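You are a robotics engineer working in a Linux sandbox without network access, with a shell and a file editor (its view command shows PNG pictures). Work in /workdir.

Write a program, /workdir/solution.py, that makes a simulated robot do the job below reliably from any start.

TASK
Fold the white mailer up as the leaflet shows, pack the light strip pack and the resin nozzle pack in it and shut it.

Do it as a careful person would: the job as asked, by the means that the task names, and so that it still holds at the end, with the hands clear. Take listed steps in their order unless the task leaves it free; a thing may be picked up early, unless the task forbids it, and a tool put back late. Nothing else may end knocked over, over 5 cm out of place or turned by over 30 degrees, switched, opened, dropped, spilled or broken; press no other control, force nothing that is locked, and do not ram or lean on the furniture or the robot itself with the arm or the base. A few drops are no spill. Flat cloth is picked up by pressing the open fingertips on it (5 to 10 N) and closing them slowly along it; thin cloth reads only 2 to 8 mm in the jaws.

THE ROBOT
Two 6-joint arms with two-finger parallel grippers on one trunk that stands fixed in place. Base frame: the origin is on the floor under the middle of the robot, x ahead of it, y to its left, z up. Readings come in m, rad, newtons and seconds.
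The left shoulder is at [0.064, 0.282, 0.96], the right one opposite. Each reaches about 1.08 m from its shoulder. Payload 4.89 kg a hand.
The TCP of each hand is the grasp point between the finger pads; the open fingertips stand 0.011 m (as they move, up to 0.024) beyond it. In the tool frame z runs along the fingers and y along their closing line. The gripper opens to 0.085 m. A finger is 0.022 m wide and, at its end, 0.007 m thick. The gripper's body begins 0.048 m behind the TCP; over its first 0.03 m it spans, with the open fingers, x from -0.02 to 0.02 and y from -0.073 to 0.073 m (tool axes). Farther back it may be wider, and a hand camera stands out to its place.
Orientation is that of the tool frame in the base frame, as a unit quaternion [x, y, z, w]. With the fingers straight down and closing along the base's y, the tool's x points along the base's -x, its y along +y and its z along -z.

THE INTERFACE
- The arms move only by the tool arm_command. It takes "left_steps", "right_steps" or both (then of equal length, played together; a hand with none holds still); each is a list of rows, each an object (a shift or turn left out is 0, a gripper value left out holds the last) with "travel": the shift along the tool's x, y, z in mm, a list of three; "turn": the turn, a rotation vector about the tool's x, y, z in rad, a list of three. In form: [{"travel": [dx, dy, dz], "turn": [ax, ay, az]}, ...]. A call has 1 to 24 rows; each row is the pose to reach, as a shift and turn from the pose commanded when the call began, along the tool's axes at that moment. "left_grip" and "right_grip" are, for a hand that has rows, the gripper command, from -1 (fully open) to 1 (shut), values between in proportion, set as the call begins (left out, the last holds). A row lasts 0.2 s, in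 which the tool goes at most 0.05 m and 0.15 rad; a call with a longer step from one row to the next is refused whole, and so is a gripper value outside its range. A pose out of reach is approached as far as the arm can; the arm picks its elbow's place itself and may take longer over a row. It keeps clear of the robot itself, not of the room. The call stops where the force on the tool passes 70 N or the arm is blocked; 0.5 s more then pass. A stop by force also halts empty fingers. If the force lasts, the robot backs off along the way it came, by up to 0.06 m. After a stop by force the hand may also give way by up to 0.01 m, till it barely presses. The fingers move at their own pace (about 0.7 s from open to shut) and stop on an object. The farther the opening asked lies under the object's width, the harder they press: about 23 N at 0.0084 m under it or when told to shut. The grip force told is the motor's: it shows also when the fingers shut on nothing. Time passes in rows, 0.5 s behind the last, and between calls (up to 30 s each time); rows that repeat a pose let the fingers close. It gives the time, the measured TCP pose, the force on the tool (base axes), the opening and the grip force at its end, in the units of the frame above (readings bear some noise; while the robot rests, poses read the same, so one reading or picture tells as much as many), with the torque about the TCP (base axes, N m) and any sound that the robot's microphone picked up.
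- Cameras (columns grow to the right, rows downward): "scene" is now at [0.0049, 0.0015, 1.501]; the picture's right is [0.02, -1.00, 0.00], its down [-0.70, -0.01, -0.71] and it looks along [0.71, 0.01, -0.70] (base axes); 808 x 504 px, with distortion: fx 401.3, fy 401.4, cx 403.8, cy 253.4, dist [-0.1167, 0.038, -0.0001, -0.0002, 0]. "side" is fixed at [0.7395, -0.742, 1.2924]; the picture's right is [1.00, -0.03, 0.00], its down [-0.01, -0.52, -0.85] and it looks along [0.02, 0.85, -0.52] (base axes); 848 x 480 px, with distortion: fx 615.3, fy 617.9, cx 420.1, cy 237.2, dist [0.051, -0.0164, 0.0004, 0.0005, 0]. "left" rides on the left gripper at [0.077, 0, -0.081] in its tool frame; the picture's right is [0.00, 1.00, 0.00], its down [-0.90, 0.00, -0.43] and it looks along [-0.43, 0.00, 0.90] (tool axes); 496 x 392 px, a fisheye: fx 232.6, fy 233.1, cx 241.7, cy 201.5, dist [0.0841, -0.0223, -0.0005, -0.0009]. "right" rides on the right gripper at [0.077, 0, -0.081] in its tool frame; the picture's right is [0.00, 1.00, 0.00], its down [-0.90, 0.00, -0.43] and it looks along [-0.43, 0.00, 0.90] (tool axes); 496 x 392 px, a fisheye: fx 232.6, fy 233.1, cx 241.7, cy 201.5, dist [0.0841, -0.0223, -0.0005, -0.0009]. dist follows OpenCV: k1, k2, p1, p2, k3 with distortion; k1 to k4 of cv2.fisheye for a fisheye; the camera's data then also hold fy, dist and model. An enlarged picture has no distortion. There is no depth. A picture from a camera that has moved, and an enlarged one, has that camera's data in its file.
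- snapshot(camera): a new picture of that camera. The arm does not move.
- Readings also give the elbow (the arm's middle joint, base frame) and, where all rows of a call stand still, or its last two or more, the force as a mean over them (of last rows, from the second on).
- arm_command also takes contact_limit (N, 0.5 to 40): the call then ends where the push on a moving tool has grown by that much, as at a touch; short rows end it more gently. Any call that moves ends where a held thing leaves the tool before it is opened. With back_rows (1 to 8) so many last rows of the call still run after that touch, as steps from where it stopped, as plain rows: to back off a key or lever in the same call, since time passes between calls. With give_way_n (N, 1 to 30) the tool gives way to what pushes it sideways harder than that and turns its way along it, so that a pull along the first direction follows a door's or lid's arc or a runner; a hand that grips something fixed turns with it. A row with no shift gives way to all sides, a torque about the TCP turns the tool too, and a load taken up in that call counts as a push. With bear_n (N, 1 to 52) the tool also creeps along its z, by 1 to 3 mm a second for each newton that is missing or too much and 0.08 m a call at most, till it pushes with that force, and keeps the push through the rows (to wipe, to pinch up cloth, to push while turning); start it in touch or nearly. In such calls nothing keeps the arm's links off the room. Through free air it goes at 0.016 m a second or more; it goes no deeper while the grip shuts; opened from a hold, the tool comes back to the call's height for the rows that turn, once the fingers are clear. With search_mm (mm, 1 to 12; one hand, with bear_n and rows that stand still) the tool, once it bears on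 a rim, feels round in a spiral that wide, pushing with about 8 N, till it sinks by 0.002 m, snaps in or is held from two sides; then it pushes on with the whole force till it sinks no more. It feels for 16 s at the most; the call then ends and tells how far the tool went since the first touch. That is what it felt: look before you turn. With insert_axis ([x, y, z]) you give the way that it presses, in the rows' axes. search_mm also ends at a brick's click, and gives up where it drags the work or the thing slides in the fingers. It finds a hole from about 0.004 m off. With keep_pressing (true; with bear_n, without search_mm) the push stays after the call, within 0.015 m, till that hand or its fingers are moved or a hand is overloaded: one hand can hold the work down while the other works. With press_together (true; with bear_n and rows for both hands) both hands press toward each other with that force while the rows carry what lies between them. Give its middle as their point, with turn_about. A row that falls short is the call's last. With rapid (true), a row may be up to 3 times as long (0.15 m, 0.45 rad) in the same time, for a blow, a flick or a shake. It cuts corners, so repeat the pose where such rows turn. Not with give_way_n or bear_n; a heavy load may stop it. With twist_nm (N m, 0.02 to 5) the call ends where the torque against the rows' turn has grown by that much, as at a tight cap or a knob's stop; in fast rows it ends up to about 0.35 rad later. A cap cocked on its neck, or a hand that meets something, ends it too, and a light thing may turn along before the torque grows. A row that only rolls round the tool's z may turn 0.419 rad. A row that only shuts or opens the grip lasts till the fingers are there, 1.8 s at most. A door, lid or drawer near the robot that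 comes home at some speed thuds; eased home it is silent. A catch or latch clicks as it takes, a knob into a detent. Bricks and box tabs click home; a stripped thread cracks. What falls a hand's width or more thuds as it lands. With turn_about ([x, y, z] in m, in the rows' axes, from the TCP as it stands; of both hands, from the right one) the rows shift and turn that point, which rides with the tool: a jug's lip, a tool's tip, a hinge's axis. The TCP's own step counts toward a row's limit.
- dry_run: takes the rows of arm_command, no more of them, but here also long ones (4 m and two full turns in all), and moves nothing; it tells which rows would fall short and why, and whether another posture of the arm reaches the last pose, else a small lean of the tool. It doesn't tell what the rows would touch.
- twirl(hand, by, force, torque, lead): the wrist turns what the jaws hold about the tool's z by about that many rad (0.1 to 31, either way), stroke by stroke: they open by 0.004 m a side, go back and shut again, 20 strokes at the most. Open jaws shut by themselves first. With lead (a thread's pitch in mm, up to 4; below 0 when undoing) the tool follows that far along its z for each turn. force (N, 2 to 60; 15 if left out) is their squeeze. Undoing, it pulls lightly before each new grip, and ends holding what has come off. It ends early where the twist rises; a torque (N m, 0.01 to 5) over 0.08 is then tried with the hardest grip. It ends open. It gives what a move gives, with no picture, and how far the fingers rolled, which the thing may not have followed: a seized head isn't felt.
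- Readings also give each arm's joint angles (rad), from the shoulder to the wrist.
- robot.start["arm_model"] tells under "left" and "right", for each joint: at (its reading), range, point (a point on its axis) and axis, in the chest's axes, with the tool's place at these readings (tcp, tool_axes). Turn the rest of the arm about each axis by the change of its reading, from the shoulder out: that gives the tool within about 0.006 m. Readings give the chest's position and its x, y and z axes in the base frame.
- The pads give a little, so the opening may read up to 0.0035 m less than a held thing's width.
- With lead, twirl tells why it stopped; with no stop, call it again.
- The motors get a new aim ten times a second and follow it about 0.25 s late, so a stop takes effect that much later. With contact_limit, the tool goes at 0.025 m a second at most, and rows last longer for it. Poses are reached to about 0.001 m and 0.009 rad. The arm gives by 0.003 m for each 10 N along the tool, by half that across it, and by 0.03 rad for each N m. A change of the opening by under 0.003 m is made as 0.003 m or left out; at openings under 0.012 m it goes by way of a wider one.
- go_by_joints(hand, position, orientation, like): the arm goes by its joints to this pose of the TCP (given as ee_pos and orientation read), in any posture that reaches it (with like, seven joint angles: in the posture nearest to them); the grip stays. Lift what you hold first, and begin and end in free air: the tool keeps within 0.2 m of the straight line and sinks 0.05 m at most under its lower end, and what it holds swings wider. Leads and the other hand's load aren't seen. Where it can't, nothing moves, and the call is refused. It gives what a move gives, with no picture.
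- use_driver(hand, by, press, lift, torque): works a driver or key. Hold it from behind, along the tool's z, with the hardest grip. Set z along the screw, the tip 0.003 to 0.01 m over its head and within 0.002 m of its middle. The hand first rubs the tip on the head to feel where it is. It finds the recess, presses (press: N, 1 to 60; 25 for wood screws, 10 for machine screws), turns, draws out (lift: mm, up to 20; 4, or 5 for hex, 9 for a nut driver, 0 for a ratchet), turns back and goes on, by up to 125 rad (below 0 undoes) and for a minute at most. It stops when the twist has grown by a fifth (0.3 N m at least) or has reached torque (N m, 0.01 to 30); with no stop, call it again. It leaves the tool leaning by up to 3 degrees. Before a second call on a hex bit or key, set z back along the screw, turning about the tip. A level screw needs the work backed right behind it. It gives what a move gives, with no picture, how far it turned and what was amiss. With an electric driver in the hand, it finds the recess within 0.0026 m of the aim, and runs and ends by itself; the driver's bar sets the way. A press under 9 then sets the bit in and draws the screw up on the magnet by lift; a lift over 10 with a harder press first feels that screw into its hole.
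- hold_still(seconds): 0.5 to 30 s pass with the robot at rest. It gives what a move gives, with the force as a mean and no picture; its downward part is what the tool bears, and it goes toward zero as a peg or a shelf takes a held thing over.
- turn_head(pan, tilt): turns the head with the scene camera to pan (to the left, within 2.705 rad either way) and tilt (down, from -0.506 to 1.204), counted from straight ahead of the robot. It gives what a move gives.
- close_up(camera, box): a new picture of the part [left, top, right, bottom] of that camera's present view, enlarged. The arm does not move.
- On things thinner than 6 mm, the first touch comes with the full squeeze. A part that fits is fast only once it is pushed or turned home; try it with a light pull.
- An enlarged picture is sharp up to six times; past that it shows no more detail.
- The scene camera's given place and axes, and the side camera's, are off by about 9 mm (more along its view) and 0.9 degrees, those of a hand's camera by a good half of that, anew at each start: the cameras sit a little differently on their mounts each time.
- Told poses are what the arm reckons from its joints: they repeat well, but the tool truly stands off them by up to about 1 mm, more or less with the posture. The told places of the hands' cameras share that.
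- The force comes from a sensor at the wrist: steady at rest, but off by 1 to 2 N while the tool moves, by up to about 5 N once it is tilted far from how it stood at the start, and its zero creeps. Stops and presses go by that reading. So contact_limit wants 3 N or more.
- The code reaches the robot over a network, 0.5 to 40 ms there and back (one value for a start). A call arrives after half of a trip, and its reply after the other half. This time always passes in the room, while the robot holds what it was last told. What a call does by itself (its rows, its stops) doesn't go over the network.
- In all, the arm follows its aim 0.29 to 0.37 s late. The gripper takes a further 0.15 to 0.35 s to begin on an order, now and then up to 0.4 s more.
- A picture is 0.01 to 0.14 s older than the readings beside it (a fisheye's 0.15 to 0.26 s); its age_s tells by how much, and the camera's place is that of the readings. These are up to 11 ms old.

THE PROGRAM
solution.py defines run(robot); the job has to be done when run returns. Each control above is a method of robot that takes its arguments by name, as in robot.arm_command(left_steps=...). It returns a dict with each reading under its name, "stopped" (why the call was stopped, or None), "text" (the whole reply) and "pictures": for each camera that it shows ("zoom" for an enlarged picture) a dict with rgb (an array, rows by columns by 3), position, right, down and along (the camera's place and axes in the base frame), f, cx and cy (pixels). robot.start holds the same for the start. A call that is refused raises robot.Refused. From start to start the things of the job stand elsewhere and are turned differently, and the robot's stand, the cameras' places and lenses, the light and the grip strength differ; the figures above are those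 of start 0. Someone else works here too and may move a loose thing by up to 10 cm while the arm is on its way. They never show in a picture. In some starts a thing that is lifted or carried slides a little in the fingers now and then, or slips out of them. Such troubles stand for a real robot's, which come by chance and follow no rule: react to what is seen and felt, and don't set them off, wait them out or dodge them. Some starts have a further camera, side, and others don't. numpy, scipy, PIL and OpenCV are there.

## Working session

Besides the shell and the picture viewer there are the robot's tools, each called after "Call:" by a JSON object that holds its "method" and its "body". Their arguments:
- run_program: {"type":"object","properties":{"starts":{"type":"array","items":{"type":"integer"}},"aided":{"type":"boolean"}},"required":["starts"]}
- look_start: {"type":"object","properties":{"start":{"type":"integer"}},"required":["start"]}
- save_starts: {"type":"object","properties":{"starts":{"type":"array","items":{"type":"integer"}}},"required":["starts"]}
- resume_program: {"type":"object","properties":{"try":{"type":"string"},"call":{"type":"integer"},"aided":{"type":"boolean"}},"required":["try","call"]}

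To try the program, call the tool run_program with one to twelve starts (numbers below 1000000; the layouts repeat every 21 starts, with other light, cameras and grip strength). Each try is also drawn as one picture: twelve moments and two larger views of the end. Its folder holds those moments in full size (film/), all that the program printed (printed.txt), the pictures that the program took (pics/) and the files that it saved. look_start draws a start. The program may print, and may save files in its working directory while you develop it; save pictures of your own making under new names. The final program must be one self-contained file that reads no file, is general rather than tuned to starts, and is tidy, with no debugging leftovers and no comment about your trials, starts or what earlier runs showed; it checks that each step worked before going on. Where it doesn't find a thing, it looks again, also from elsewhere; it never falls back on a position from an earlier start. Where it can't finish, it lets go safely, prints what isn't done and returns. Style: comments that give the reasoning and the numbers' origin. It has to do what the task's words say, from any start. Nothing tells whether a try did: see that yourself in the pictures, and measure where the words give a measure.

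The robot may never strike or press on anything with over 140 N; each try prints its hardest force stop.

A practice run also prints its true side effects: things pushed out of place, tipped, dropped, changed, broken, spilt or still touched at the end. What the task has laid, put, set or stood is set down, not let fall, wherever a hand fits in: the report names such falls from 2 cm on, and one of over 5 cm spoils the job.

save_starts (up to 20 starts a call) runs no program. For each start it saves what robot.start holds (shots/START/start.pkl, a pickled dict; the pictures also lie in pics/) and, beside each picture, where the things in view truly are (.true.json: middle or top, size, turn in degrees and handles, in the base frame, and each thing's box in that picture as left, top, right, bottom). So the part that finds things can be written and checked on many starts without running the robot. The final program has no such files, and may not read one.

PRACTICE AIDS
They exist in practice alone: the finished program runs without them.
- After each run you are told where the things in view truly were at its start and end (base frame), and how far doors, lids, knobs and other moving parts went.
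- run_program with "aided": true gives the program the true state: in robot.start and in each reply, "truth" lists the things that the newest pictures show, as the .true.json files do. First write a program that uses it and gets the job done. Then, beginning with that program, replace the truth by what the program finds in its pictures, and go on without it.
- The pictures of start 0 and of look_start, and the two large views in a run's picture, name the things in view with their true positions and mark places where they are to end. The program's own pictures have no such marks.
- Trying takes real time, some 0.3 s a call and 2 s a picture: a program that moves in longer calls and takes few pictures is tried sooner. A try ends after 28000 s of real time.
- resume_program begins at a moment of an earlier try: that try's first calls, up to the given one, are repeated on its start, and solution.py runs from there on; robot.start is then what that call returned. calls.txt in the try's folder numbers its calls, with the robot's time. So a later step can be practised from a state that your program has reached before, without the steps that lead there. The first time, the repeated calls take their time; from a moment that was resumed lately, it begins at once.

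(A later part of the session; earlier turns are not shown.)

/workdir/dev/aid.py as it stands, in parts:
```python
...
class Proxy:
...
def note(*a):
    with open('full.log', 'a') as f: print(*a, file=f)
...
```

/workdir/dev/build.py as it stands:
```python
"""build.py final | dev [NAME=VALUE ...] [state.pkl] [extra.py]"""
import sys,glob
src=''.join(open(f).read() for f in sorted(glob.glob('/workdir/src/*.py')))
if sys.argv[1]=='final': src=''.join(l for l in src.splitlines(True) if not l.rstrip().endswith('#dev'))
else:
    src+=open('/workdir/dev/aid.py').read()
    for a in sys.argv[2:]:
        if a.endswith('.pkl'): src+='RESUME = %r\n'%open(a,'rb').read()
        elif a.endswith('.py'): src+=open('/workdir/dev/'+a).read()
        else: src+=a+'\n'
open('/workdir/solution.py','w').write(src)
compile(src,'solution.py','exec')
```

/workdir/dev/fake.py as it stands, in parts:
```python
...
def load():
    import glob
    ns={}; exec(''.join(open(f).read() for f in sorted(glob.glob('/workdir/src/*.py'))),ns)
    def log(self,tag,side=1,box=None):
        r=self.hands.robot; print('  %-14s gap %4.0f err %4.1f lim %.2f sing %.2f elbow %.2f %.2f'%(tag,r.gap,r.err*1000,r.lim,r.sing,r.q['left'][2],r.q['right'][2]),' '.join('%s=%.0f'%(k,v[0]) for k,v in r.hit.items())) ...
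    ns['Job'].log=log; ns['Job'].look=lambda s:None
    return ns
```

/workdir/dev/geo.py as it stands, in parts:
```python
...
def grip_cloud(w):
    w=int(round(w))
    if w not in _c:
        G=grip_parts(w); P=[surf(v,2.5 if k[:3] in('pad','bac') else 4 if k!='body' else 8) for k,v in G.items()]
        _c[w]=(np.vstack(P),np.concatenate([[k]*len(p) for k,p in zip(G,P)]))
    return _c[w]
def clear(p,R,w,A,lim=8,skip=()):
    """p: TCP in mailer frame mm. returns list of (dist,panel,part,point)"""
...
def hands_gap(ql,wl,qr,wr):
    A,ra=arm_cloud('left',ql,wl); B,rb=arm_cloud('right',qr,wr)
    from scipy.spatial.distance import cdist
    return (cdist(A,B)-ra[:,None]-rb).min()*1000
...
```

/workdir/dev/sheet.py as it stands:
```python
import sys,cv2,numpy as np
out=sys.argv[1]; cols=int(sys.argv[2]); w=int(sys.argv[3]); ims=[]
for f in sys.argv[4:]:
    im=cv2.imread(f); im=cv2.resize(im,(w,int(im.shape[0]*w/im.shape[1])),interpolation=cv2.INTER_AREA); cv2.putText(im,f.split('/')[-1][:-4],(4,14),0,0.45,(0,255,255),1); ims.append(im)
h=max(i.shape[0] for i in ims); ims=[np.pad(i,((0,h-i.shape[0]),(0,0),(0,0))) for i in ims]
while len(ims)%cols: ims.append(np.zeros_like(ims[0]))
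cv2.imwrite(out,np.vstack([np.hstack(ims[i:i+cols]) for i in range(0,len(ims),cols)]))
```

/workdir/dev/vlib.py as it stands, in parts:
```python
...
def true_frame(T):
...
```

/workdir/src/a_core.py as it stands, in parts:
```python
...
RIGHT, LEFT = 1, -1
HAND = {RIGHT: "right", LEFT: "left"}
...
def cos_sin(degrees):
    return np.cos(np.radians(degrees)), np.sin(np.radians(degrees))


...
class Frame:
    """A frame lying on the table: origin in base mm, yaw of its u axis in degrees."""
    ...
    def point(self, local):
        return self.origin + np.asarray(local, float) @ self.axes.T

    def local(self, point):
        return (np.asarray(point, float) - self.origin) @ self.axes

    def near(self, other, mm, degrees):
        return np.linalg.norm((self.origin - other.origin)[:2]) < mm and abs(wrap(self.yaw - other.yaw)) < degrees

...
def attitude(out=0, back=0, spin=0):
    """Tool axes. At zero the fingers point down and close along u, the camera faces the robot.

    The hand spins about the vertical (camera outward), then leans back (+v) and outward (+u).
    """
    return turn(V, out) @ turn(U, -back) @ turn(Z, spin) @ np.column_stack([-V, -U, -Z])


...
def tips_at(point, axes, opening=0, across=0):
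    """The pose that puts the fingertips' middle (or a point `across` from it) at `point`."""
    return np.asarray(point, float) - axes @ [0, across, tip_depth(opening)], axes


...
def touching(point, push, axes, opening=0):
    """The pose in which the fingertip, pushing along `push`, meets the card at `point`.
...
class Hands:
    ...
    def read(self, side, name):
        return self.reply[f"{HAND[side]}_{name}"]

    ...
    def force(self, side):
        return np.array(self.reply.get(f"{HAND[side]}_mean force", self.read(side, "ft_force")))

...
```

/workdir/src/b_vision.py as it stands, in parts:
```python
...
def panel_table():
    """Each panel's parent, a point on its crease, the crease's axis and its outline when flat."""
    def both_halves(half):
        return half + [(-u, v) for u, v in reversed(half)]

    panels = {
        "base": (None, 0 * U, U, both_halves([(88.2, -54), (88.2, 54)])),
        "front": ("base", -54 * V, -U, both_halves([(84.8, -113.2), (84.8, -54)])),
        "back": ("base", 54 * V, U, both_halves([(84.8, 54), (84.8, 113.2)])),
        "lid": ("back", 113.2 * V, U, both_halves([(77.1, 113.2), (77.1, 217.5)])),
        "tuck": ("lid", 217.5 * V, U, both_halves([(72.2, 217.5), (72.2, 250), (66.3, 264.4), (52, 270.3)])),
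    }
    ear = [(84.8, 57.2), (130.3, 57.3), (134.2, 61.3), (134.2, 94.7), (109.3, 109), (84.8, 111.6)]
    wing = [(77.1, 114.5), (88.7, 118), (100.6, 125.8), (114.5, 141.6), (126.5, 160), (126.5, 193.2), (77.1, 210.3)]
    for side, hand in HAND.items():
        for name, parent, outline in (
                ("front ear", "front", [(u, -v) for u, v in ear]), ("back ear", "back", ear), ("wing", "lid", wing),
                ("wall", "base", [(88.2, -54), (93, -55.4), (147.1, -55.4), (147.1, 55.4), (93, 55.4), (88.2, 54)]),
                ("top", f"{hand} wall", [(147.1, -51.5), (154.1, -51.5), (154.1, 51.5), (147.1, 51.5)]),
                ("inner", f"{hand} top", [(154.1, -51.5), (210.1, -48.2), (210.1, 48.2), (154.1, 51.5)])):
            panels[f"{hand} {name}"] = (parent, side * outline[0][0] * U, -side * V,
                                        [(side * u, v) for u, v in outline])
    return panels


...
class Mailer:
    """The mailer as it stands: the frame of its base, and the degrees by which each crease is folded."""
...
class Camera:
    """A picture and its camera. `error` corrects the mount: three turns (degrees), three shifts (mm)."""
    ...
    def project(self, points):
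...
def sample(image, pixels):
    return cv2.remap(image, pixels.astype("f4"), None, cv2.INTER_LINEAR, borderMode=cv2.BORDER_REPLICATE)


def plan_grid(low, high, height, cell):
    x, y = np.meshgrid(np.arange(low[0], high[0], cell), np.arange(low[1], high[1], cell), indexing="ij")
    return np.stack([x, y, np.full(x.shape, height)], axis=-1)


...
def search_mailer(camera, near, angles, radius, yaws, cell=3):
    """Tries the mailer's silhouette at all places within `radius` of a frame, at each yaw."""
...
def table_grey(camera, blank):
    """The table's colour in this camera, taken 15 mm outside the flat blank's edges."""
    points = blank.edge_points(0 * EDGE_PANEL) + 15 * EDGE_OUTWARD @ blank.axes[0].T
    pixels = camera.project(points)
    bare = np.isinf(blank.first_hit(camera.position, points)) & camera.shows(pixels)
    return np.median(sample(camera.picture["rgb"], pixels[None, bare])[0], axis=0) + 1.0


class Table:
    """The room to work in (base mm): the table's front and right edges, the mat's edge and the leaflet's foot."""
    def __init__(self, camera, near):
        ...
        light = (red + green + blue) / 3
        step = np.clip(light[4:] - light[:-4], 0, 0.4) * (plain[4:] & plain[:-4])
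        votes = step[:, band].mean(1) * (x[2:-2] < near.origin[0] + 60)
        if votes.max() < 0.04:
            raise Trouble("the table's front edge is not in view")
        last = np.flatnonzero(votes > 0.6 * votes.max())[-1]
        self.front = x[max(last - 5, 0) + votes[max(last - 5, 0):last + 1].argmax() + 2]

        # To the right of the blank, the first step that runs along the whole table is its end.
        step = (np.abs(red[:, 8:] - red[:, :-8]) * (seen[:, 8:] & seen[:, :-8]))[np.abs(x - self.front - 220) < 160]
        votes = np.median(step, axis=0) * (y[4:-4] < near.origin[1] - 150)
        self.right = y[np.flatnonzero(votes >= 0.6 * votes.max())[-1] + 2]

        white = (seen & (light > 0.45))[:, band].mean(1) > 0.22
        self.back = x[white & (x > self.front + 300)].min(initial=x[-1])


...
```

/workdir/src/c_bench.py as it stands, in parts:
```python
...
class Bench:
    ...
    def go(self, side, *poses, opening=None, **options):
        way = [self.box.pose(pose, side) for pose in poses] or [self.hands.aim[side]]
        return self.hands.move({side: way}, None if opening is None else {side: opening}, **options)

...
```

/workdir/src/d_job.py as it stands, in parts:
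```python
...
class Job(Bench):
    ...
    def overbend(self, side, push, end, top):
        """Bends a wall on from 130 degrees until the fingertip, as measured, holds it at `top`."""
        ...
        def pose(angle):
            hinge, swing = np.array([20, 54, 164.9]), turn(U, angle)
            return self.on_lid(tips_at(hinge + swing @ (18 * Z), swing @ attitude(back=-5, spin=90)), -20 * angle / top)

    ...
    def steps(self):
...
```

View /workdir/runs/038_start6/film.png

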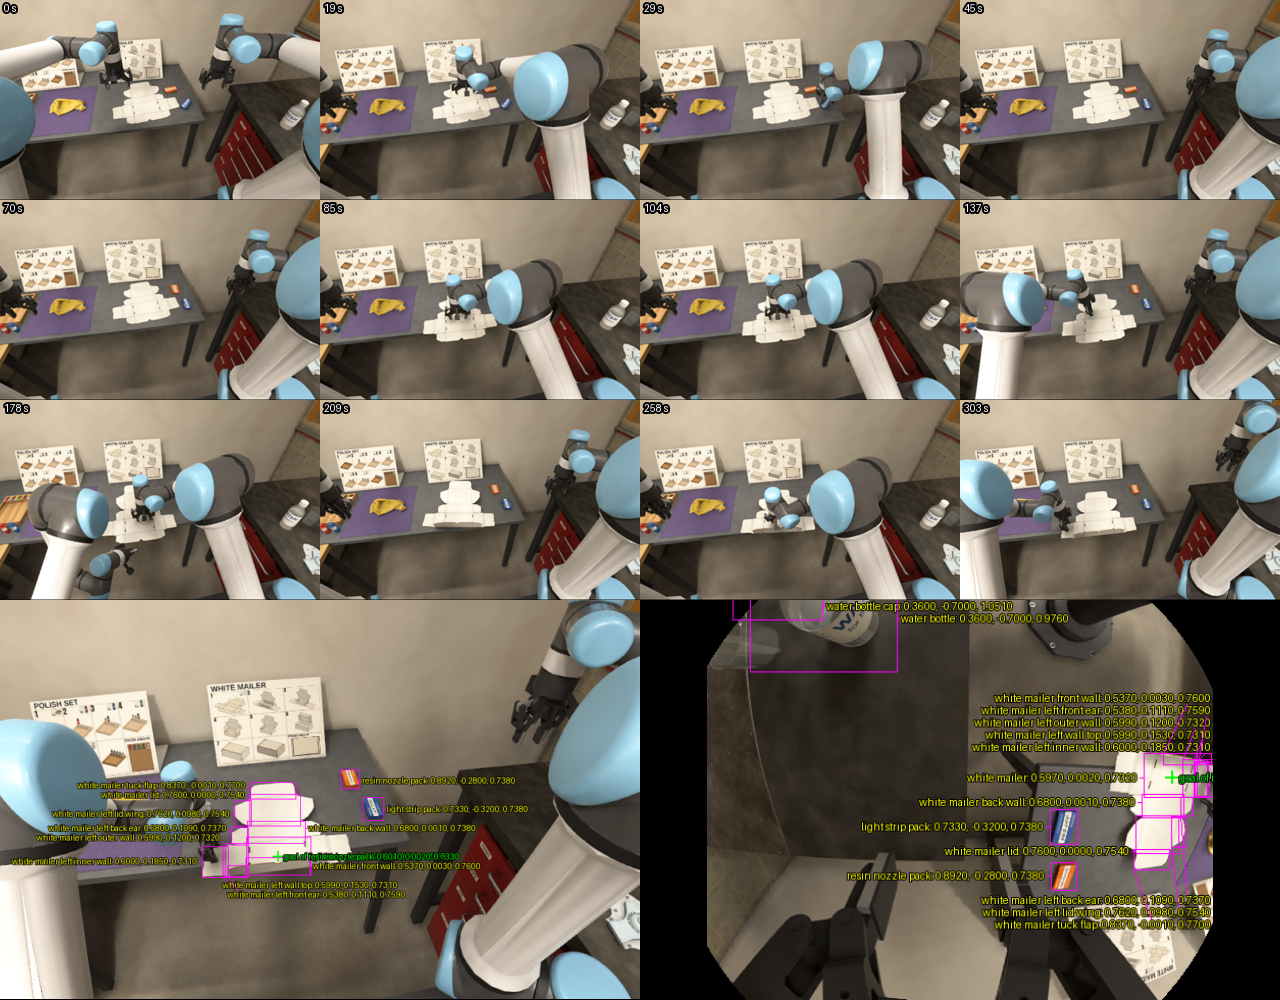

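```bash
cd /workdir; grep -A12 "^#114 " runs/038_start6/calls.log | cut -c1-330; grep -n "" runs/020_start18/calls.log | sed -n 14,22p | cut -c1-250; ls runs/038_start6/pics | tr '\n' ' '
```

```text
#114 t=168.6 [1] n=14 {} {} e=[[1.9, -0.8, -0.7]] F=[[-0.0, -0.0, -1.0], [0.0, 0.0, -1.0]] | 
#115 t=170.3 [1] n=7 {} {'contact_limit': 6} e=[[1.7, -0.9, 0.0]] F=[[0.0, -2.0, 1.0], [-0.0, 0.0, -1.0]] | stopped in row 6 (right hand): the force on the tool changed by as much as was asked; the commanded pose now lies on the row's line, as far along as the tool got
#116 t=172.8 [1] n=9 {} {'bear_n': 28, 'keep_pressing': True} e=[[1.6, -0.1, 0.0]] F=[[-6.0, -2.0, 24.0], [-0.0, 0.0, -1.0]] | 
#118 t=178.3 [-1] n=21 {-1: 0} {} e=[[-0.1, 0.6, -0.3]] F=[[-6.0, -1.0, 28.0], [0.0, 1.0, -0.0]] | 
#119 t=179.6 [-1] n=3 {} {} e=[[0.3, 0.5, -0.1]] F=[[-6.0, -1.0, 28.0], [-0.0, 2.0, -0.0]] | 
#120 t=185.0 [-1] n=24 {} {} e=[[-0.5, 1.0, 0.8]] F=[[-5.0, -1.0, 28.0], [-4.0, 3.0, -1.0]] | 
#121 t=187.1 [-1] n=7 {} {} e=[[-0.1, 0.9, 1.1]] F=[[-5.0, -1.0, 28.0], [-3.0, 2.0, -0.0]] | 
#122 t=188.9 [-1] n=9 {} {} e=[[0.0, 0.0, 0.0]] F=[[-0.0, -1.0, 0.0], [-1.0, 1.0, 2.0]] | stops so far: 1, the hardest at 70 N stopped in row 7 (right hand): the force on the tool passed its limit at 70 N (the readings are from after the stop); the commanded pose is now the measured one
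#124 t=190.8 [1] n=5 {1: 74.9} {} e=[[0.2, 0.1, -2.2]] F=[[-1.0, -1.0, 1.0], [-1.0, 2.0, 1.0]] | stops so far: 1, the hardest at 70 N
#125 t=193.5 [1] n=10 {} {} e=[[0.2, -0.4, 0.9]] F=[[-1.0, -1.0, -0.0], [-1.0, 2.0, 1.0]] | stops so far: 1, the hardest at 70 N
#126 t=195.5 [-1] n=5 {-1: 16.0} {} e=[[-0.8, -0.3, -2.8]] F=[[-1.0, -1.0, -0.0], [-0.0, 1.0, 0.0]] | stops so far: 1, the hardest at 70 N
#127 t=198.0 [-1] n=9 {} {} e=[[-0.6, 0.1, -0.2]] F=[[-1.0, -1.0, -1.0], [0.0, 2.0, -1.0]] | stops so far: 1, the hardest at 70 N
#128 t=201.0 [1, -1] n=12 {} {} e=[[-1.0, -0.9, -1.2], [-1.7, -0.2, -0.1]] F=[[-0.0, -1.0, -0.0], [-0.0, -1.0, -1.0]] | stops so far: 1, the hardest at 70 N
14:t=58.1 [1] n=5 {} {} e=[[-0.4, -0.6, -0.4]] | right joints allow a turn about the tool's z of: [2.443, -3.665]
15:t=61.0 [1] n=11 {1: 60} {} e=[[-0.3, 0.4, -0.5]] | right joints allow a turn about the tool's z of: [2.618, -3.316]
16:t=64.5 [1] n=14 {} {} e=[[-0.2, -0.5, -0.7]] | right joints allow a turn about the tool's z of: [2.618, -3.316]
17:t=66.4 [1] n=7 {} {'contact_limit': 6} e=[[-0.2, -0.5, 0.0]] | right joints allow a turn about the tool's z of: [2.618, -3.316] stopped in row 7 (right hand): the force on the tool changed by as much as was asked; the commanded pose now lies on th
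18:t=69.6 [1] n=9 {} {'bear_n': 28, 'keep_pressing': True} e=[[-0.4, -0.1, 0.0]] | right joints allow a turn about the tool's z of: [2.618, -3.316]
19:t=71.5 [-1] n=1 {} {} e=[[0.9, -0.1, 0.3]] | left joints allow a turn about the tool's z of: [1.571, -4.363]
20:t=76.2 [-1] n=20 {-1: 0} {} e=[[1.2, -0.6, 0.6]] | left joints allow a turn about the tool's z of: [3.665, -2.269]
21:t=77.5 [-1] n=3 {} {} e=[[0.6, -0.2, 0.3]] | left joints allow a turn about the tool's z of: [3.665, -2.269]
22:t=83.0 [-1] n=24 {} {} e=[[0.2, -0.4, 0.8]] | left joints allow a turn about the tool's z of: [3.491, -2.443]
000_left.json 000_left.png 000_right.json 000_right.png 000_scene.json 000_scene.png 000_side.json 000_side.png 002_scene.json 002_scene.png 003_zoom.json 003_zoom.png 004_zoom.json 004_zoom.png 008_right.json 008_right.png 012_right.json 012_right.png 016_right.json 016_right.png 018_zoom.json 018_zoom.png 019_scene.json 019_scene.png 020_zoom.json 020_zoom.png 021_scene.json 021_scene.png 022_zoom.json 022_zoom.png 023_scene.json 023_scene.png 024_zoom.json 024_zoom.png 027_right.json 027_right.png 032_zoom.json 032_zoom.png 041_zoom.json 041_zoom.png 042_scene.json 042_scene.png 043_zoom.json 043_zoom.png 044_scene.json 044_scene.png 045_zoom.json 045_zoom.png 049_right.json 049_right.png 054_zoom.json 054_zoom.png 063_zoom.json 063_zoom.png 064_scene.json 064_scene.png 065_zoom.json 065_zoom.png 066_scene.json 066_scene.png 067_zoom.json 067_zoom.png 069_zoom.json 069_zoom.png 081_zoom.json 081_zoom.png 082_scene.json 082_scene.png 083_zoom.json 083_zoom.png 084_scene.json 084_scene.png 085_zoom.json 085_zoom.png 087_zoom.json 087_zoom.png 098_zoom.json 098_zoom.png 099_zoom.json 099_zoom.png 102_right.json 102_right.png 106_right.json 106_right.png 109_right.json 109_right.png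 112_zoom.json 112_zoom.png 113_zoom.json 113_zoom.png 115_zoom.json 115_zoom.png 120_zoom.json 120_zoom.png 126_zoom.json 126_zoom.png 139_zoom.json 139_zoom.png 147_zoom.json 147_zoom.png 154_zoom.json 154_zoom.png 155_zoom.json 155_zoom.png 156_scene.json 156_scene.png 157_zoom.json 157_zoom.png 158_scene.json 158_scene.png 159_zoom.json 159_zoom.png 160_scene.json 160_scene.png 161_zoom.json 161_zoom.png 163_zoom.json 163_zoom.png 174_zoom.json 174_zoom.png 175_zoom.json 175_zoom.png 178_zoom.json 178_zoom.png 179_zoom.json 179_zoom.png 189_zoom.json 189_zoom.png 190_zoom.json 190_zoom.png 193_zoom.json 193_zoom.png 199_zoom.json 199_zoom.png 200_zoom.json 200_zoom.png 201_scene.json 201_scene.png 202_zoom.json 202_zoom.png 203_scene.json 203_scene.png 204_zoom.json 204_zoom.png 205_zoom.json 205_zoom.png 
```

```bash
cd /workdir; python3 dev/sheet.py /tmp/o.png 2 700 runs/038_start6/pics/139_zoom.png runs/038_start6/pics/147_zoom.png; cat > /tmp/t.py <<'E'
import sys; sys.path.insert(0,'/workdir/dev')
exec(open('/workdir/dev/vlib.py').read()); import geo
box=Frame([615,-1.5,730],-90)
R=box.pose(tips_at((32,25,2.8),attitude(),60),1); qr=geo.ik('right',R[0]/1000,R[1])[0]
def push(angle):
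    c, s = cos_sin(angle)
    return touching(np.array([35, -54 - 45 * c, 1.4 + 45 * s]), s * V + c * Z, attitude(out=30, back=np.interp(angle, (30, 130), (-35, -15))))
from scipy.spatial.distance import cdist
for a in (120,130,140,146,152,158):
    L=box.pose(push(a),-1); ql=geo.ik('left',L[0]/1000,L[1])[0]
    A,NA=geo.grip_cloud(0); B,NB=geo.grip_cloud(60); D=cdist(L[0]+A@L[1].T,R[0]+B@R[1].T); i,j=np.unravel_index(D.argmin(),D.shape)
    print(a,round(geo.hands_gap(ql,0,qr,60)),round(D.min()),NA[i],NB[j],geo.clear(box.local(R[0]),box.axes.T@R[1],60,dict(front=a-8,back=31),25))
E
python3 /tmp/t.py
```

```text
120 38 38 driver- cam [(-0.0, 'base', 'pad+', [2, 35, 3]), (2.8, 'table', 'pad+', []), (16.9, 'Rout', 'backing-', [74, 30, 12]), (17.3, 'back', 'pad+', [0, 36, 3])]
130 37 37 driver- cam [(-0.0, 'base', 'pad+', [2, 35, 3]), (2.8, 'table', 'pad+', []), (16.9, 'Rout', 'backing-', [74, 30, 12]), (17.3, 'back', 'pad+', [0, 36, 3])]
140 33 33 pad- coupler+ [(-0.0, 'base', 'pad+', [2, 35, 3]), (2.8, 'table', 'pad+', []), (16.9, 'Rout', 'backing-', [74, 30, 12]), (17.3, 'back', 'pad+', [0, 36, 3]), (20.8, 'front', 'link+', [-10, 7, 44]), (24.1, 'Rfe', 'link-', [76, 7, 47])]
146 31 31 pad- coupler+ [(-0.0, 'base', 'pad+', [2, 35, 3]), (2.8, 'table', 'pad+', []), (16.6, 'front', 'link+', [-6, 7, 41]), (16.9, 'Rout', 'backing-', [74, 30, 12]), (17.3, 'back', 'pad+', [0, 36, 3]), (21.2, 'Rfe', 'link-', [74, 7, 43])]
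152 29 29 pad- coupler+ [(-0.0, 'base', 'pad+', [2, 35, 3]), (2.8, 'table', 'pad+', []), (14.1, 'front', 'link+', [-6, 7, 41]), (16.9, 'Rout', 'backing-', [74, 30, 12]), (17.3, 'back', 'pad+', [0, 36, 3]), (19.9, 'Rfe', 'link-', [74, 7, 43])]
158 26 26 link- coupler+ [(-0.0, 'base', 'pad+', [2, 35, 3]), (2.8, 'table', 'pad+', []), (14.1, 'front', 'link+', [-6, 7, 41]), (16.9, 'Rout', 'backing-', [74, 30, 12]), (17.3, 'back', 'pad+', [0, 36, 3]), (20.1, 'Rfe', 'link-', [74, 7, 43])]
```

View /tmp/o.png

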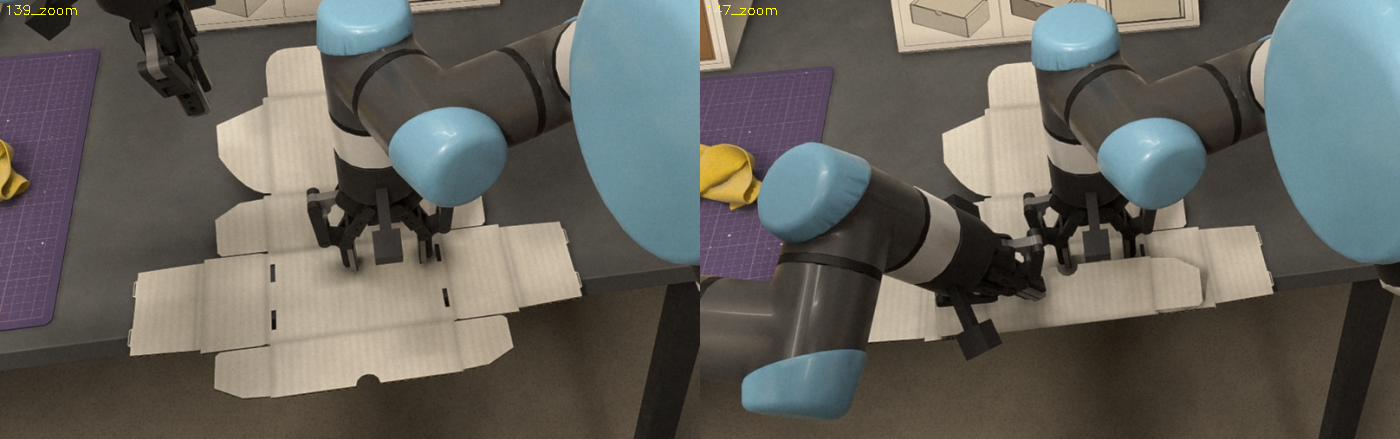

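```bash
cd /workdir; sed -n 114,123p runs/038_start6/calls.txt; cat > dev/x1.py <<'E'
def run(robot):
    j=Job(Proxy(robot)); j.resumed(j.steps()); H=j.hands; H.aim={s:H.pose(s) for s in HAND}
    def push(angle):
        c, s = cos_sin(angle)
        return touching(np.array([35, -54 - 45 * c, 1.4 + 45 * s]), s * V + c * Z, attitude(out=30, back=np.interp(angle, (30, 130), (-35, -15))))
    for a in range(130,158,3):
        j.go(LEFT,push(a),step=3,still=3); j.log('a%d'%a,LEFT); note(H.force(RIGHT),H.read(RIGHT,'ft_torque'),j.box.local(H.pose(RIGHT)[0]))
    print(open('full.log').read())
E
python3 dev/build.py dev runs/038_start6/state_94.pkl x1.py
```

```text
114 168.6 s arm_command
115 170.3 s arm_command
116 172.8 s arm_command
117 172.8 s close_up
118 178.3 s arm_command
119 179.6 s arm_command
120 185.0 s arm_command
121 187.1 s arm_command
122 188.9 s arm_command
123 189.0 s close_up
```

Call:
{"method": "resume_program", "body": {"try": "038_start6", "call": 121, "aided": true}}

```text
start 6: the program ran to its end; ended at 202 s after 20 calls; force stops 0; side effects: mailer is still touched; mailer front is still touched; picture: runs/039_start6/film.png
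truly, at the start (base frame, m): white mailer middle [0.749, -0.057, 0.731], turned -85.0 degrees; light strip pack middle [0.735, -0.316, 0.738], turned -42.0 degrees; white mailer inside top [0.753, -0.056, 0.733], turned -85.0 degrees; resin nozzle pack middle [0.893, -0.248, 0.738], turned -79.0 degrees; white mailer left front ear middle [0.657, 0.044, 0.731], turned to -0.0 degrees (shut 90.0, open 0.0); white mailer left wall top middle [0.735, 0.094, 0.731], turned to 0.0 degrees (shut 90.0, open 0.0); white mailer left outer wall middle [0.738, 0.061, 0.731], turned to -0.0 degrees (shut 90.0, open 0.0); white mailer left inner wall middle [0.731, 0.126, 0.731], turned to 0.0 degrees (shut 90.0, open 0.0); white mailer front wall middle [0.666, -0.064, 0.731], turned to 0.0 degrees (shut 90.0, open 0.0); white mailer left back ear middle [0.82, 0.059, 0.731], turned to 0.0 degrees (shut 90.0, open 0.0); white mailer back wall middle [0.832, -0.049, 0.731], turned to -0.0 degrees (shut 90.0, open 0.0); white mailer right front ear middle [0.677, -0.173, 0.731], turned to -0.0 degrees (shut 90.0, open 0.0); white mailer left lid wing middle [0.905, 0.057, 0.731], turned to 0.0 degrees (shut 90.0, open 0.0); water bottle cap middle [0.36, -0.7, 1.051], turned 180.0 degrees; white mailer right outer wall middle [0.76, -0.174, 0.731], turned to -0.0 degrees (shut 90.0, open 0.0); water bottle middle [0.36, -0.7, 0.976], turned -180.0 degrees
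truly, at the end (base frame, m): white mailer middle [0.617, -0.002, 0.731], turned -90.0 degrees; light strip pack middle [0.733, -0.32, 0.738], turned 0.0 degrees; white mailer inside top [0.621, -0.002, 0.733], turned -90.0 degrees; resin nozzle pack middle [0.892, -0.28, 0.738], turned 180.0 degrees; white mailer front wall middle [0.588, -0.002, 0.746], turned to 149.4 degrees (shut 90.0, open 0.0); white mailer back wall middle [0.696, -0.003, 0.747], turned to 30.8 degrees (shut 90.0, open 0.0); white mailer left front ear middle [0.58, 0.102, 0.758], turned to -36.8 degrees (shut 90.0, open 0.0); white mailer left outer wall middle [0.618, 0.116, 0.732], turned to 0.1 degrees (shut 90.0, open 0.0); white mailer right outer wall middle [0.616, -0.12, 0.732], turned to 0.1 degrees (shut 90.0, open 0.0); white mailer right back ear middle [0.694, -0.111, 0.746], turned to 0.1 degrees (shut 90.0, open 0.0); white mailer right front ear middle [0.579, -0.106, 0.758], turned to -36.8 degrees (shut 90.0, open 0.0); white mailer left wall top middle [0.618, 0.149, 0.732], turned to 0.0 degrees (shut 90.0, open 0.0); white mailer right wall top middle [0.616, -0.153, 0.732], turned to 0.0 degrees (shut 90.0, open 0.0); white mailer left back ear middle [0.696, 0.106, 0.746], turned to 0.1 degrees (shut 90.0, open 0.0); white mailer lid middle [0.766, -0.003, 0.789], turned to 0.3 degrees (shut 90.0, open 0.0); white mailer right lid wing middle [0.766, -0.102, 0.789], turned to 0.0 degrees (shut 90.0, open 0.0)
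truly, parts that move: white mailer left front ear turns from 90 (shut) to 0 (open) degrees: -0 at the start, -36.8 to -0 on the way, -36.8 at the end; white mailer left wall top turns from 90 (shut) to 0 (open) degrees: 0 at the start, 0 to 0 on the way, 0 at the end; white mailer left outer wall turns from 90 (shut) to 0 (open) degrees: -0 at the start, -0 to 1.9 on the way, 0.1 at the end; white mailer left inner wall turns from 90 (shut) to 0 (open) degrees: 0 at the start, 0 to 0 on the way, -0 at the end; white mailer front wall turns from 90 (shut) to 0 (open) degrees: 0 at the start, 0 to 149.4 on the way, 149.4 at the end; white mailer left back ear turns from 90 (shut) to 0 (open) degrees: 0 at the start, 0 to 0.1 on the way, 0.1 at the end; white mailer back wall turns from 90 (shut) to 0 (open) degrees: -0 at the start, -0 to 71.6 on the way, 30.8 at the end; white mailer right front ear turns from 90 (shut) to 0 (open) degrees: -0 at the start, -36.8 to -0 on the way, -36.8 at the end
  a130: #96 t=188 [ 30 -38  37] F [ 2 -2  2] w0 box [0 1 2] -0 t0 front=128 back=31
[-4.7 -1.3 27.7] [-0.04, 0.19, -0.1] [32.1 26.2 20.9]
  a133: #98 t=190 [ 30 -36  36] F [ 2 -2  2] w0 box [0 1 2] -0 t0 front=131
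[-4.6 -1.2 27.7] [-0.01, 0.19, -0.12] [32.  26.2 20.9]
  a136: #100 t=192 [ 30 -34  34] F [ 2 -2  2] w0 box [0 1 2] -0 t0 front=134
[-4.5 -1.2 27.7] [0.03, 0.21, -0.11] [32.  26.2 20.9]
  a139: #102 t=193 [ 30 -32  33] F [ 2 -3  3] w0 box [0 1 2] -0 t0 front=136 Lfe=-2 Rfe=-2
[-4.3 -1.2 27.6] [-0.02, 0.12, -0.13] [32.  26.3 20.9]
  a142: #104 t=194 [ 30 -31  31] F [ 3 -5  4] w0 box [0 1 2] -0 t0 front=138 Lfe=-7 Rfe=-7
[-4.  -1.2 27.4] [-0.03, 0.17, -0.11] [32.1 26.3 20.9]
  a145: #106 t=196 [ 30 -30  30] F [ 3 -5  5] w0 box [0 1 2] -0 t0 front=140 Lfe=-11 Rfe=-11
[-3.9 -1.2 27.4] [-0.02, 0.17, -0.11] [32.1 26.3 20.9]
  a148: #108 t=197 [ 30 -29  29] F [ 4 -7  6] w0 box [0 1 2] -0 t0 front=142 Lfe=-16 Rfe=-16
[-3.7 -1.2 27.3] [-0.01, 0.17, -0.11] [32.1 26.4 20.9]
  a151: #110 t=199 [ 30 -27  27] F [ 4 -8  7] w0 box [0 1 2] -0 t0 front=145 Lfe=-23 Rfe=-23
[-3.6 -1.2 27.1] [0.0, 0.19, -0.12] [32.1 26.4 20.9]
  a154: #112 t=200 [ 30 -26  26] F [ 4 -9  8] w0 box [0 1 2] -0 t0 front=147 Lfe=-28 Rfe=-28
[-2.9 -1.4 26.9] [-0.03, 0.18, -0.15] [32.1 26.6 20.9]
  a157: #114 t=202 [ 30 -24  24] F [  6 -12   8] w0 box [0 2 2] -0 t0 front=149 Lfe=-37 Rfe=-37
[-2.2 -2.  27. ] [-0.03, 0.11, -0.34] [31.8 27.2 21. ]
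```

```bash
cd /workdir; cat > dev/x1.py <<'E'
def run(robot):
    j=Job(Proxy(robot)); j.resumed(j.steps()); H=j.hands; j.box=Frame(j.box.point([1,0,0]),j.box.yaw+0.5)
    def push(angle):
        c, s = cos_sin(angle)
        return touching(np.array([35, -54 - 45 * c, 1.4 + 45 * s]), s * V + c * Z, attitude(out=30, back=np.interp(angle, (30, 130), (-35, -15))))
    H.aim={RIGHT:H.pose(RIGHT),LEFT:j.box.pose(push(130),LEFT)}
    try:
        j.overbend(LEFT,push,-1,146)
    except Trouble as e: print(H.reply['text'])
    print(open('full.log').read()); print(open('calls.log').read())
E
python3 dev/build.py dev runs/038_start6/state_94.pkl x1.py
```

```text
(no output)
```

Call:
{"method": "resume_program", "body": {"try": "038_start6", "call": 121}}

```text
start 6: the program ran to its end; ended at 206 s after 4 calls; force stops 0; side effects: mailer is still touched; picture: runs/040_start6/film.png
truly, at the start (base frame, m): white mailer middle [0.749, -0.057, 0.731], turned -85.0 degrees; light strip pack middle [0.735, -0.316, 0.738], turned -42.0 degrees; white mailer inside top [0.753, -0.056, 0.733], turned -85.0 degrees; resin nozzle pack middle [0.893, -0.248, 0.738], turned -79.0 degrees; white mailer left front ear middle [0.657, 0.044, 0.731], turned to -0.0 degrees (shut 90.0, open 0.0); white mailer left wall top middle [0.735, 0.094, 0.731], turned to 0.0 degrees (shut 90.0, open 0.0); white mailer left outer wall middle [0.738, 0.061, 0.731], turned to -0.0 degrees (shut 90.0, open 0.0); white mailer left inner wall middle [0.731, 0.126, 0.731], turned to 0.0 degrees (shut 90.0, open 0.0); white mailer front wall middle [0.666, -0.064, 0.731], turned to 0.0 degrees (shut 90.0, open 0.0); white mailer left back ear middle [0.82, 0.059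, 0.731], turned to 0.0 degrees (shut 90.0, open 0.0); white mailer back wall middle [0.832, -0.049, 0.731], turned to -0.0 degrees (shut 90.0, open 0.0); white mailer right front ear middle [0.677, -0.173, 0.731], turned to -0.0 degrees (shut 90.0, open 0.0); white mailer left lid wing middle [0.905, 0.057, 0.731], turned to 0.0 degrees (shut 90.0, open 0.0); water bottle cap middle [0.36, -0.7, 1.051], turned 180.0 degrees; white mailer right outer wall middle [0.76, -0.174, 0.731], turned to -0.0 degrees (shut 90.0, open 0.0); water bottle middle [0.36, -0.7, 0.976], turned -180.0 degrees
truly, at the end (base frame, m): white mailer middle [0.616, -0.002, 0.731], turned -90.0 degrees; light strip pack middle [0.733, -0.32, 0.738], turned 0.0 degrees; white mailer inside top [0.62, -0.002, 0.733], turned -90.0 degrees; resin nozzle pack middle [0.892, -0.28, 0.738], turned 180.0 degrees; white mailer back wall middle [0.696, -0.002, 0.747], turned to 30.8 degrees (shut 90.0, open 0.0); white mailer front wall middle [0.56, -0.002, 0.761], turned to 85.1 degrees (shut 90.0, open 0.0); white mailer left front ear middle [0.557, 0.106, 0.759], turned to -7.5 degrees (shut 90.0, open 0.0); white mailer right outer wall middle [0.616, -0.12, 0.732], turned to 0.1 degrees (shut 90.0, open 0.0); white mailer right back ear middle [0.694, -0.111, 0.746], turned to 0.1 degrees (shut 90.0, open 0.0); white mailer right front ear middle [0.556, -0.11, 0.759], turned to -7.5 degrees (shut 90.0, open 0.0); white mailer right wall top middle [0.616, -0.153, 0.732], turned to 0.0 degrees (shut 90.0, open 0.0); white mailer left outer wall middle [0.617, 0.116, 0.732], turned to 0.1 degrees (shut 90.0, open 0.0); white mailer lid middle [0.766, -0.003, 0.789], turned to 0.3 degrees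 (shut 90.0, open 0.0); white mailer right lid wing middle [0.766, -0.101, 0.789], turned to 0.0 degrees (shut 90.0, open 0.0); white mailer left back ear middle [0.695, 0.106, 0.746], turned to 0.1 degrees (shut 90.0, open 0.0); white mailer left wall top middle [0.617, 0.149, 0.732], turned to 0.0 degrees (shut 90.0, open 0.0)
truly, parts that move: white mailer left front ear turns from 90 (shut) to 0 (open) degrees: -0 at the start, -18.6 to -0 on the way, -7.5 at the end; white mailer left wall top turns from 90 (shut) to 0 (open) degrees: 0 at the start, 0 to 0 on the way, 0 at the end; white mailer left outer wall turns from 90 (shut) to 0 (open) degrees: -0 at the start, -0 to 0.5 on the way, 0.1 at the end; white mailer left inner wall turns from 90 (shut) to 0 (open) degrees: 0 at the start, 0 to 0 on the way, 0 at the end; white mailer front wall turns from 90 (shut) to 0 (open) degrees: 0 at the start, 0 to 143 on the way, 85.1 at the end; white mailer left back ear turns from 90 (shut) to 0 (open) degrees: 0 at the start, 0 to 0.1 on the way, 0.1 at the end; white mailer back wall turns from 90 (shut) to 0 (open) degrees: -0 at the start, -0 to 30.8 on the way, 30.8 at the end; white mailer right front ear turns from 90 (shut) to 0 (open) degrees: -0 at the start, -18.6 to -0 on the way, -7.5 at the end
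  over 150.6 145.8: #96 t=190 [ 31 -27  29] F [ 4 -8  6] w0 

#95 t=189.5 [-1] n=9 {} {} e=[[-1.9, 1.5, 3.2]] F=[[-4.0, -1.0, 27.0], [-8.0, 4.0, 6.0]] | 
#98 t=205.5 [-1] n=14 {} {} e=[[0.1, 1.2, 0.1]] F=[[-3.0, -1.0, 28.0], [0.0, 1.0, -1.0]] |
```

```bash
cd /workdir; python3 - <<'E'
p='src/b_vision.py'; s=open(p).read()
s=s.replace('''        self.right = y[np.flatnonzero(votes >= 0.6 * votes.max())[-1] + 2]
''','''        self.right = y[np.flatnonzero(votes >= min(0.16, votes.max()))[-1]]
''')
s=s.replace('''"base": (None, 0 * U, U, both''','''"base": (None, 54 * V, -U, both''')
s=s.replace('''EDGE_OUTWARD @ blank.axes[0].T''','''EDGE_OUTWARD @ blank.axes[0].T''')
open(p,'w').write(s)
E
cat > /tmp/lay.py <<'E'
exec(open('/workdir/dev/vlib.py').read())
for s in range(20):
    d=pickle.load(open(f'/workdir/shots/{s}/start.pkl','rb')); T=json.load(open(f'/workdir/shots/{s}/pics/000_scene.true.json'))['things']
    f=true_frame(T); cam=Camera(d['pictures']['scene'],np.zeros(6)); 
    g=search_mailer(cam,f,{},40,np.arange(f.yaw-6,f.yaw+7,2))
    t=Table(cam,g); off=f.origin-g.origin
    print(s,round(t.front+off[0]),round(t.left+off[1]),round(t.right+off[1]),round(t.left-t.right),round(t.back-t.front),end=' | ')
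E
python3 /tmp/lay.py
```

```text
0 584 290 -430 720 442 | 1 637 133 -542 675 454 | 2 587 237 -450 687 464 | 3 636 236 -450 686 453 | 4 583 289 -432 722 470 | 5 576 300 -438 738 489 | 6 584 287 -437 724 474 | 7 589 286 -443 729 452 | 8 585 292 -427 718 422 | 9 581 290 -430 720 461 | 10 580 291 -411 702 470 | 11 687 284 -418 702 446 | 12 587 289 -689 978 435 | 13 589 286 -397 682 458 | 14 640 231 -450 681 446 | 15 591 236 -456 693 459 | 16 587 286 -434 720 458 | 17 591 281 -427 708 444 | 18 589 236 -448 684 436 | 19 586 189 -498 687 466 | 
```

```bash
cd /workdir; cat > /tmp/lay2.py <<'E'
exec(open('/workdir/dev/vlib.py').read())
rows=[]
for s in range(20):
    d=pickle.load(open(f'/workdir/shots/{s}/start.pkl','rb')); T=json.load(open(f'/workdir/shots/{s}/pics/000_scene.true.json'))['things']
    f=true_frame(T); cam=Camera(d['pictures']['scene'],np.zeros(6)); 
    g=search_mailer(cam,f,{},40,np.arange(f.yaw-6,f.yaw+7,2)); t=Table(cam,g)
    y0=t.left-680
    grid=plan_grid([t.front+20,y0-90],[t.front+220,y0+91],730,10); c=sample(cam.picture['rgb'],cam.project(grid)).astype(float)+1
    L=np.median(np.log(c/table_grey(cam,Mailer(g,{}))),axis=0)[::-1]
    print(s,'R',(L[2:,0]*100).round().astype(int),' B-R',((L[4:,2]-L[4:,0])*100).round().astype(int))
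E
python3 /tmp/lay2.py
```

```text
0 R [-16 -15 -16 -17 -21 -22 -24 -26 -26 -42 -42 -34 -21 -11  -9 -10 -11]  B-R [  1   0   0   0   1   0   1 -23 -24 -19 -16 -13 -14 -13 -14]
1 R [-16 -16 -17 -21 -21 -19 -21  -5  -4  -5  -6 -11 -14 -16 -19 -21 -25]  B-R [  4   5   3   3   0  -9 -12 -12 -13 -14 -14 -14 -14 -15 -14]
2 R [-17 -17 -21 -24 -28 -32 -36 -34 -33 -30 -25 -19 -17 -17 -17 -21 -22]  B-R [  2   0   2   0  -1  -3 -16 -19 -18 -18 -18 -16 -16 -18 -18]
3 R [-16 -16 -18 -22 -24 -25 -25 -27 -14  -7  -1   3   2   1   0  -4 -11]  B-R [  2   2   2   1   0  -3 -14 -13 -11 -11 -12 -10 -11  -7 -11]
4 R [ -9  -9  -9 -11 -14 -15 -18 -18 -29 -40 -38 -27 -20  -5  -3  -2  -1]  B-R [  2   2   1   1   2   0  -8 -23 -25 -21 -16 -17 -14 -14 -13]
5 R [-18 -15 -15 -13 -16 -18 -21 -22 -23 -23 -41 -41 -35 -22 -13  -9  -8]  B-R [  1   1   1   1   2   0   1   1 -14 -21 -19 -18 -18 -17 -17]
6 R [ -9 -10  -8 -11 -14 -14 -16 -16 -30 -37 -36 -27 -12  -2   3   1   0]  B-R [  4   5   3   2   0   0  -9 -23 -25 -21 -18 -17 -16 -15 -15]
7 R [-14 -14 -15 -18 -21 -23 -23 -23 -46 -43 -41 -38 -24 -15 -10  -7  -8]  B-R [ -1   0   1   0  -1  -1 -16 -24 -23 -23 -19 -17 -16 -16 -16]
8 R [-11 -11 -12 -15 -17 -20 -26 -29 -37 -36 -30 -20 -12  -5  -4  -5  -7]  B-R [-10 -10 -10  -8  -3  -4 -20 -22 -19 -16 -15 -14 -14 -14 -14]
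9 R [-14 -13 -15 -18 -23 -25 -29 -28 -33 -40 -34 -21 -13  -7  -5  -6  -7]  B-R [  0   1   1   1   1  -1  -5 -19 -19 -17 -14 -15 -13 -15 -15]
10 R [-17 -17 -17 -19 -20 -23 -25 -27 -26 -47 -40 -42 -34 -22 -15 -12  -9]  B-R [  1   1   1   1   1   1   0 -20 -23 -21 -18 -15 -15 -14 -14]
11 R [-10 -10 -11 -14 -14 -17 -14 -39 -38 -36 -15  -2   5  10   9   8   9]  B-R [  1   2   3   3   0 -18 -22 -23 -16 -12 -11 -12 -11 -10 -10]
12 R [-13 -13 -15 -15 -20 -22 -22 -24 -29 -40 -38 -25 -15  -8  -6  -8  -9]  B-R [  1   0   1   0   1  -1  -7 -22 -21 -19 -16 -16 -15 -16 -16]
13 R [-13 -15 -18 -23 -28 -28 -29 -36 -33 -34 -28 -23 -17 -16 -17 -20 -22]  B-R [  0   0  -2  -1  -3 -13 -21 -19 -19 -17 -16 -19 -14 -15 -16]
14 R [-12 -12 -14 -17 -20 -22 -23 -17 -14  -2   2   3   2   2   4   3   2]  B-R [ -1  -1  -1  -1  -4 -17 -19 -17 -16 -15 -16 -16 -16 -15 -15]
15 R [-14 -14 -18 -19 -24 -25 -29 -29 -29 -22 -14  -9  -8  -9  -9 -11 -11]  B-R [  2   0   0   0   1  -1 -11 -16 -17 -15 -14 -17 -15 -15 -15]
16 R [-18 -16 -19 -20 -21 -22 -24 -24 -41 -41 -33 -20  -8  -6  -7  -9 -12]  B-R [  3   2   1   2   0  -1 -19 -22 -22 -18 -16 -16 -15 -15 -15]
17 R [-19 -19 -19 -23 -24 -27 -27 -40 -39 -32 -21 -14  -9  -8 -10 -10 -13]  B-R [  3   2   2   2  -1 -19 -19 -17 -14 -12 -12 -10 -11 -11 -12]
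18 R [-20 -21 -22 -26 -28 -30 -30 -33 -26 -21 -14 -11 -11 -11 -11 -11 -11]  B-R [ -1  -2  -1  -1  -1 -10 -19 -18 -17 -16 -15 -16 -16 -17 -16]
19 R [-21 -20 -22 -23 -24 -25 -25 -26 -24 -27 -24 -15 -15 -20 -20 -21 -23]  B-R [  2   2   1   1   1   1  -8 -13 -11 -13 -15 -13 -16 -14 -14]
```

```bash
cd /workdir; python3 - <<'E'
p='src/b_vision.py'; s=open(p).read()
a=s.index("        # To the right of the blank, the first step"); b=s.index("        white = (seen & (light > 0.45))")
s=s[:a]+'''        # To the right of the blank, the table ends at the first change of tint that runs along all of it.
        tint = (blue - red)[np.abs(x - self.front - 180) < 160]
        votes = np.abs(np.median(tint[:, 8:] - tint[:, :-8], axis=0)) * (y[4:-4] < near.origin[1] - 260)
        self.right = y[np.flatnonzero(votes >= min(0.07, votes.max()))[-1] + 2]

'''+s[b:]
open(p,'w').write(s)
E
python3 /tmp/lay.py
```

```text
0 584 290 -401 692 442 | 1 637 133 -542 675 454 | 2 587 237 -444 681 464 | 3 636 236 -445 681 453 | 4 583 289 -398 687 470 | 5 576 300 -407 706 489 | 6 584 287 -400 687 474 | 7 589 286 -398 684 452 | 8 585 292 -391 682 422 | 9 581 290 -398 688 461 | 10 580 291 -401 692 470 | 11 687 284 -390 674 446 | 12 587 289 -398 687 435 | 13 589 286 -391 676 458 | 14 640 231 -439 670 446 | 15 591 236 -450 687 459 | 16 587 286 -394 680 458 | 17 591 281 -389 670 444 | 18 589 236 -440 676 436 | 19 586 189 -500 688 466 | 
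```

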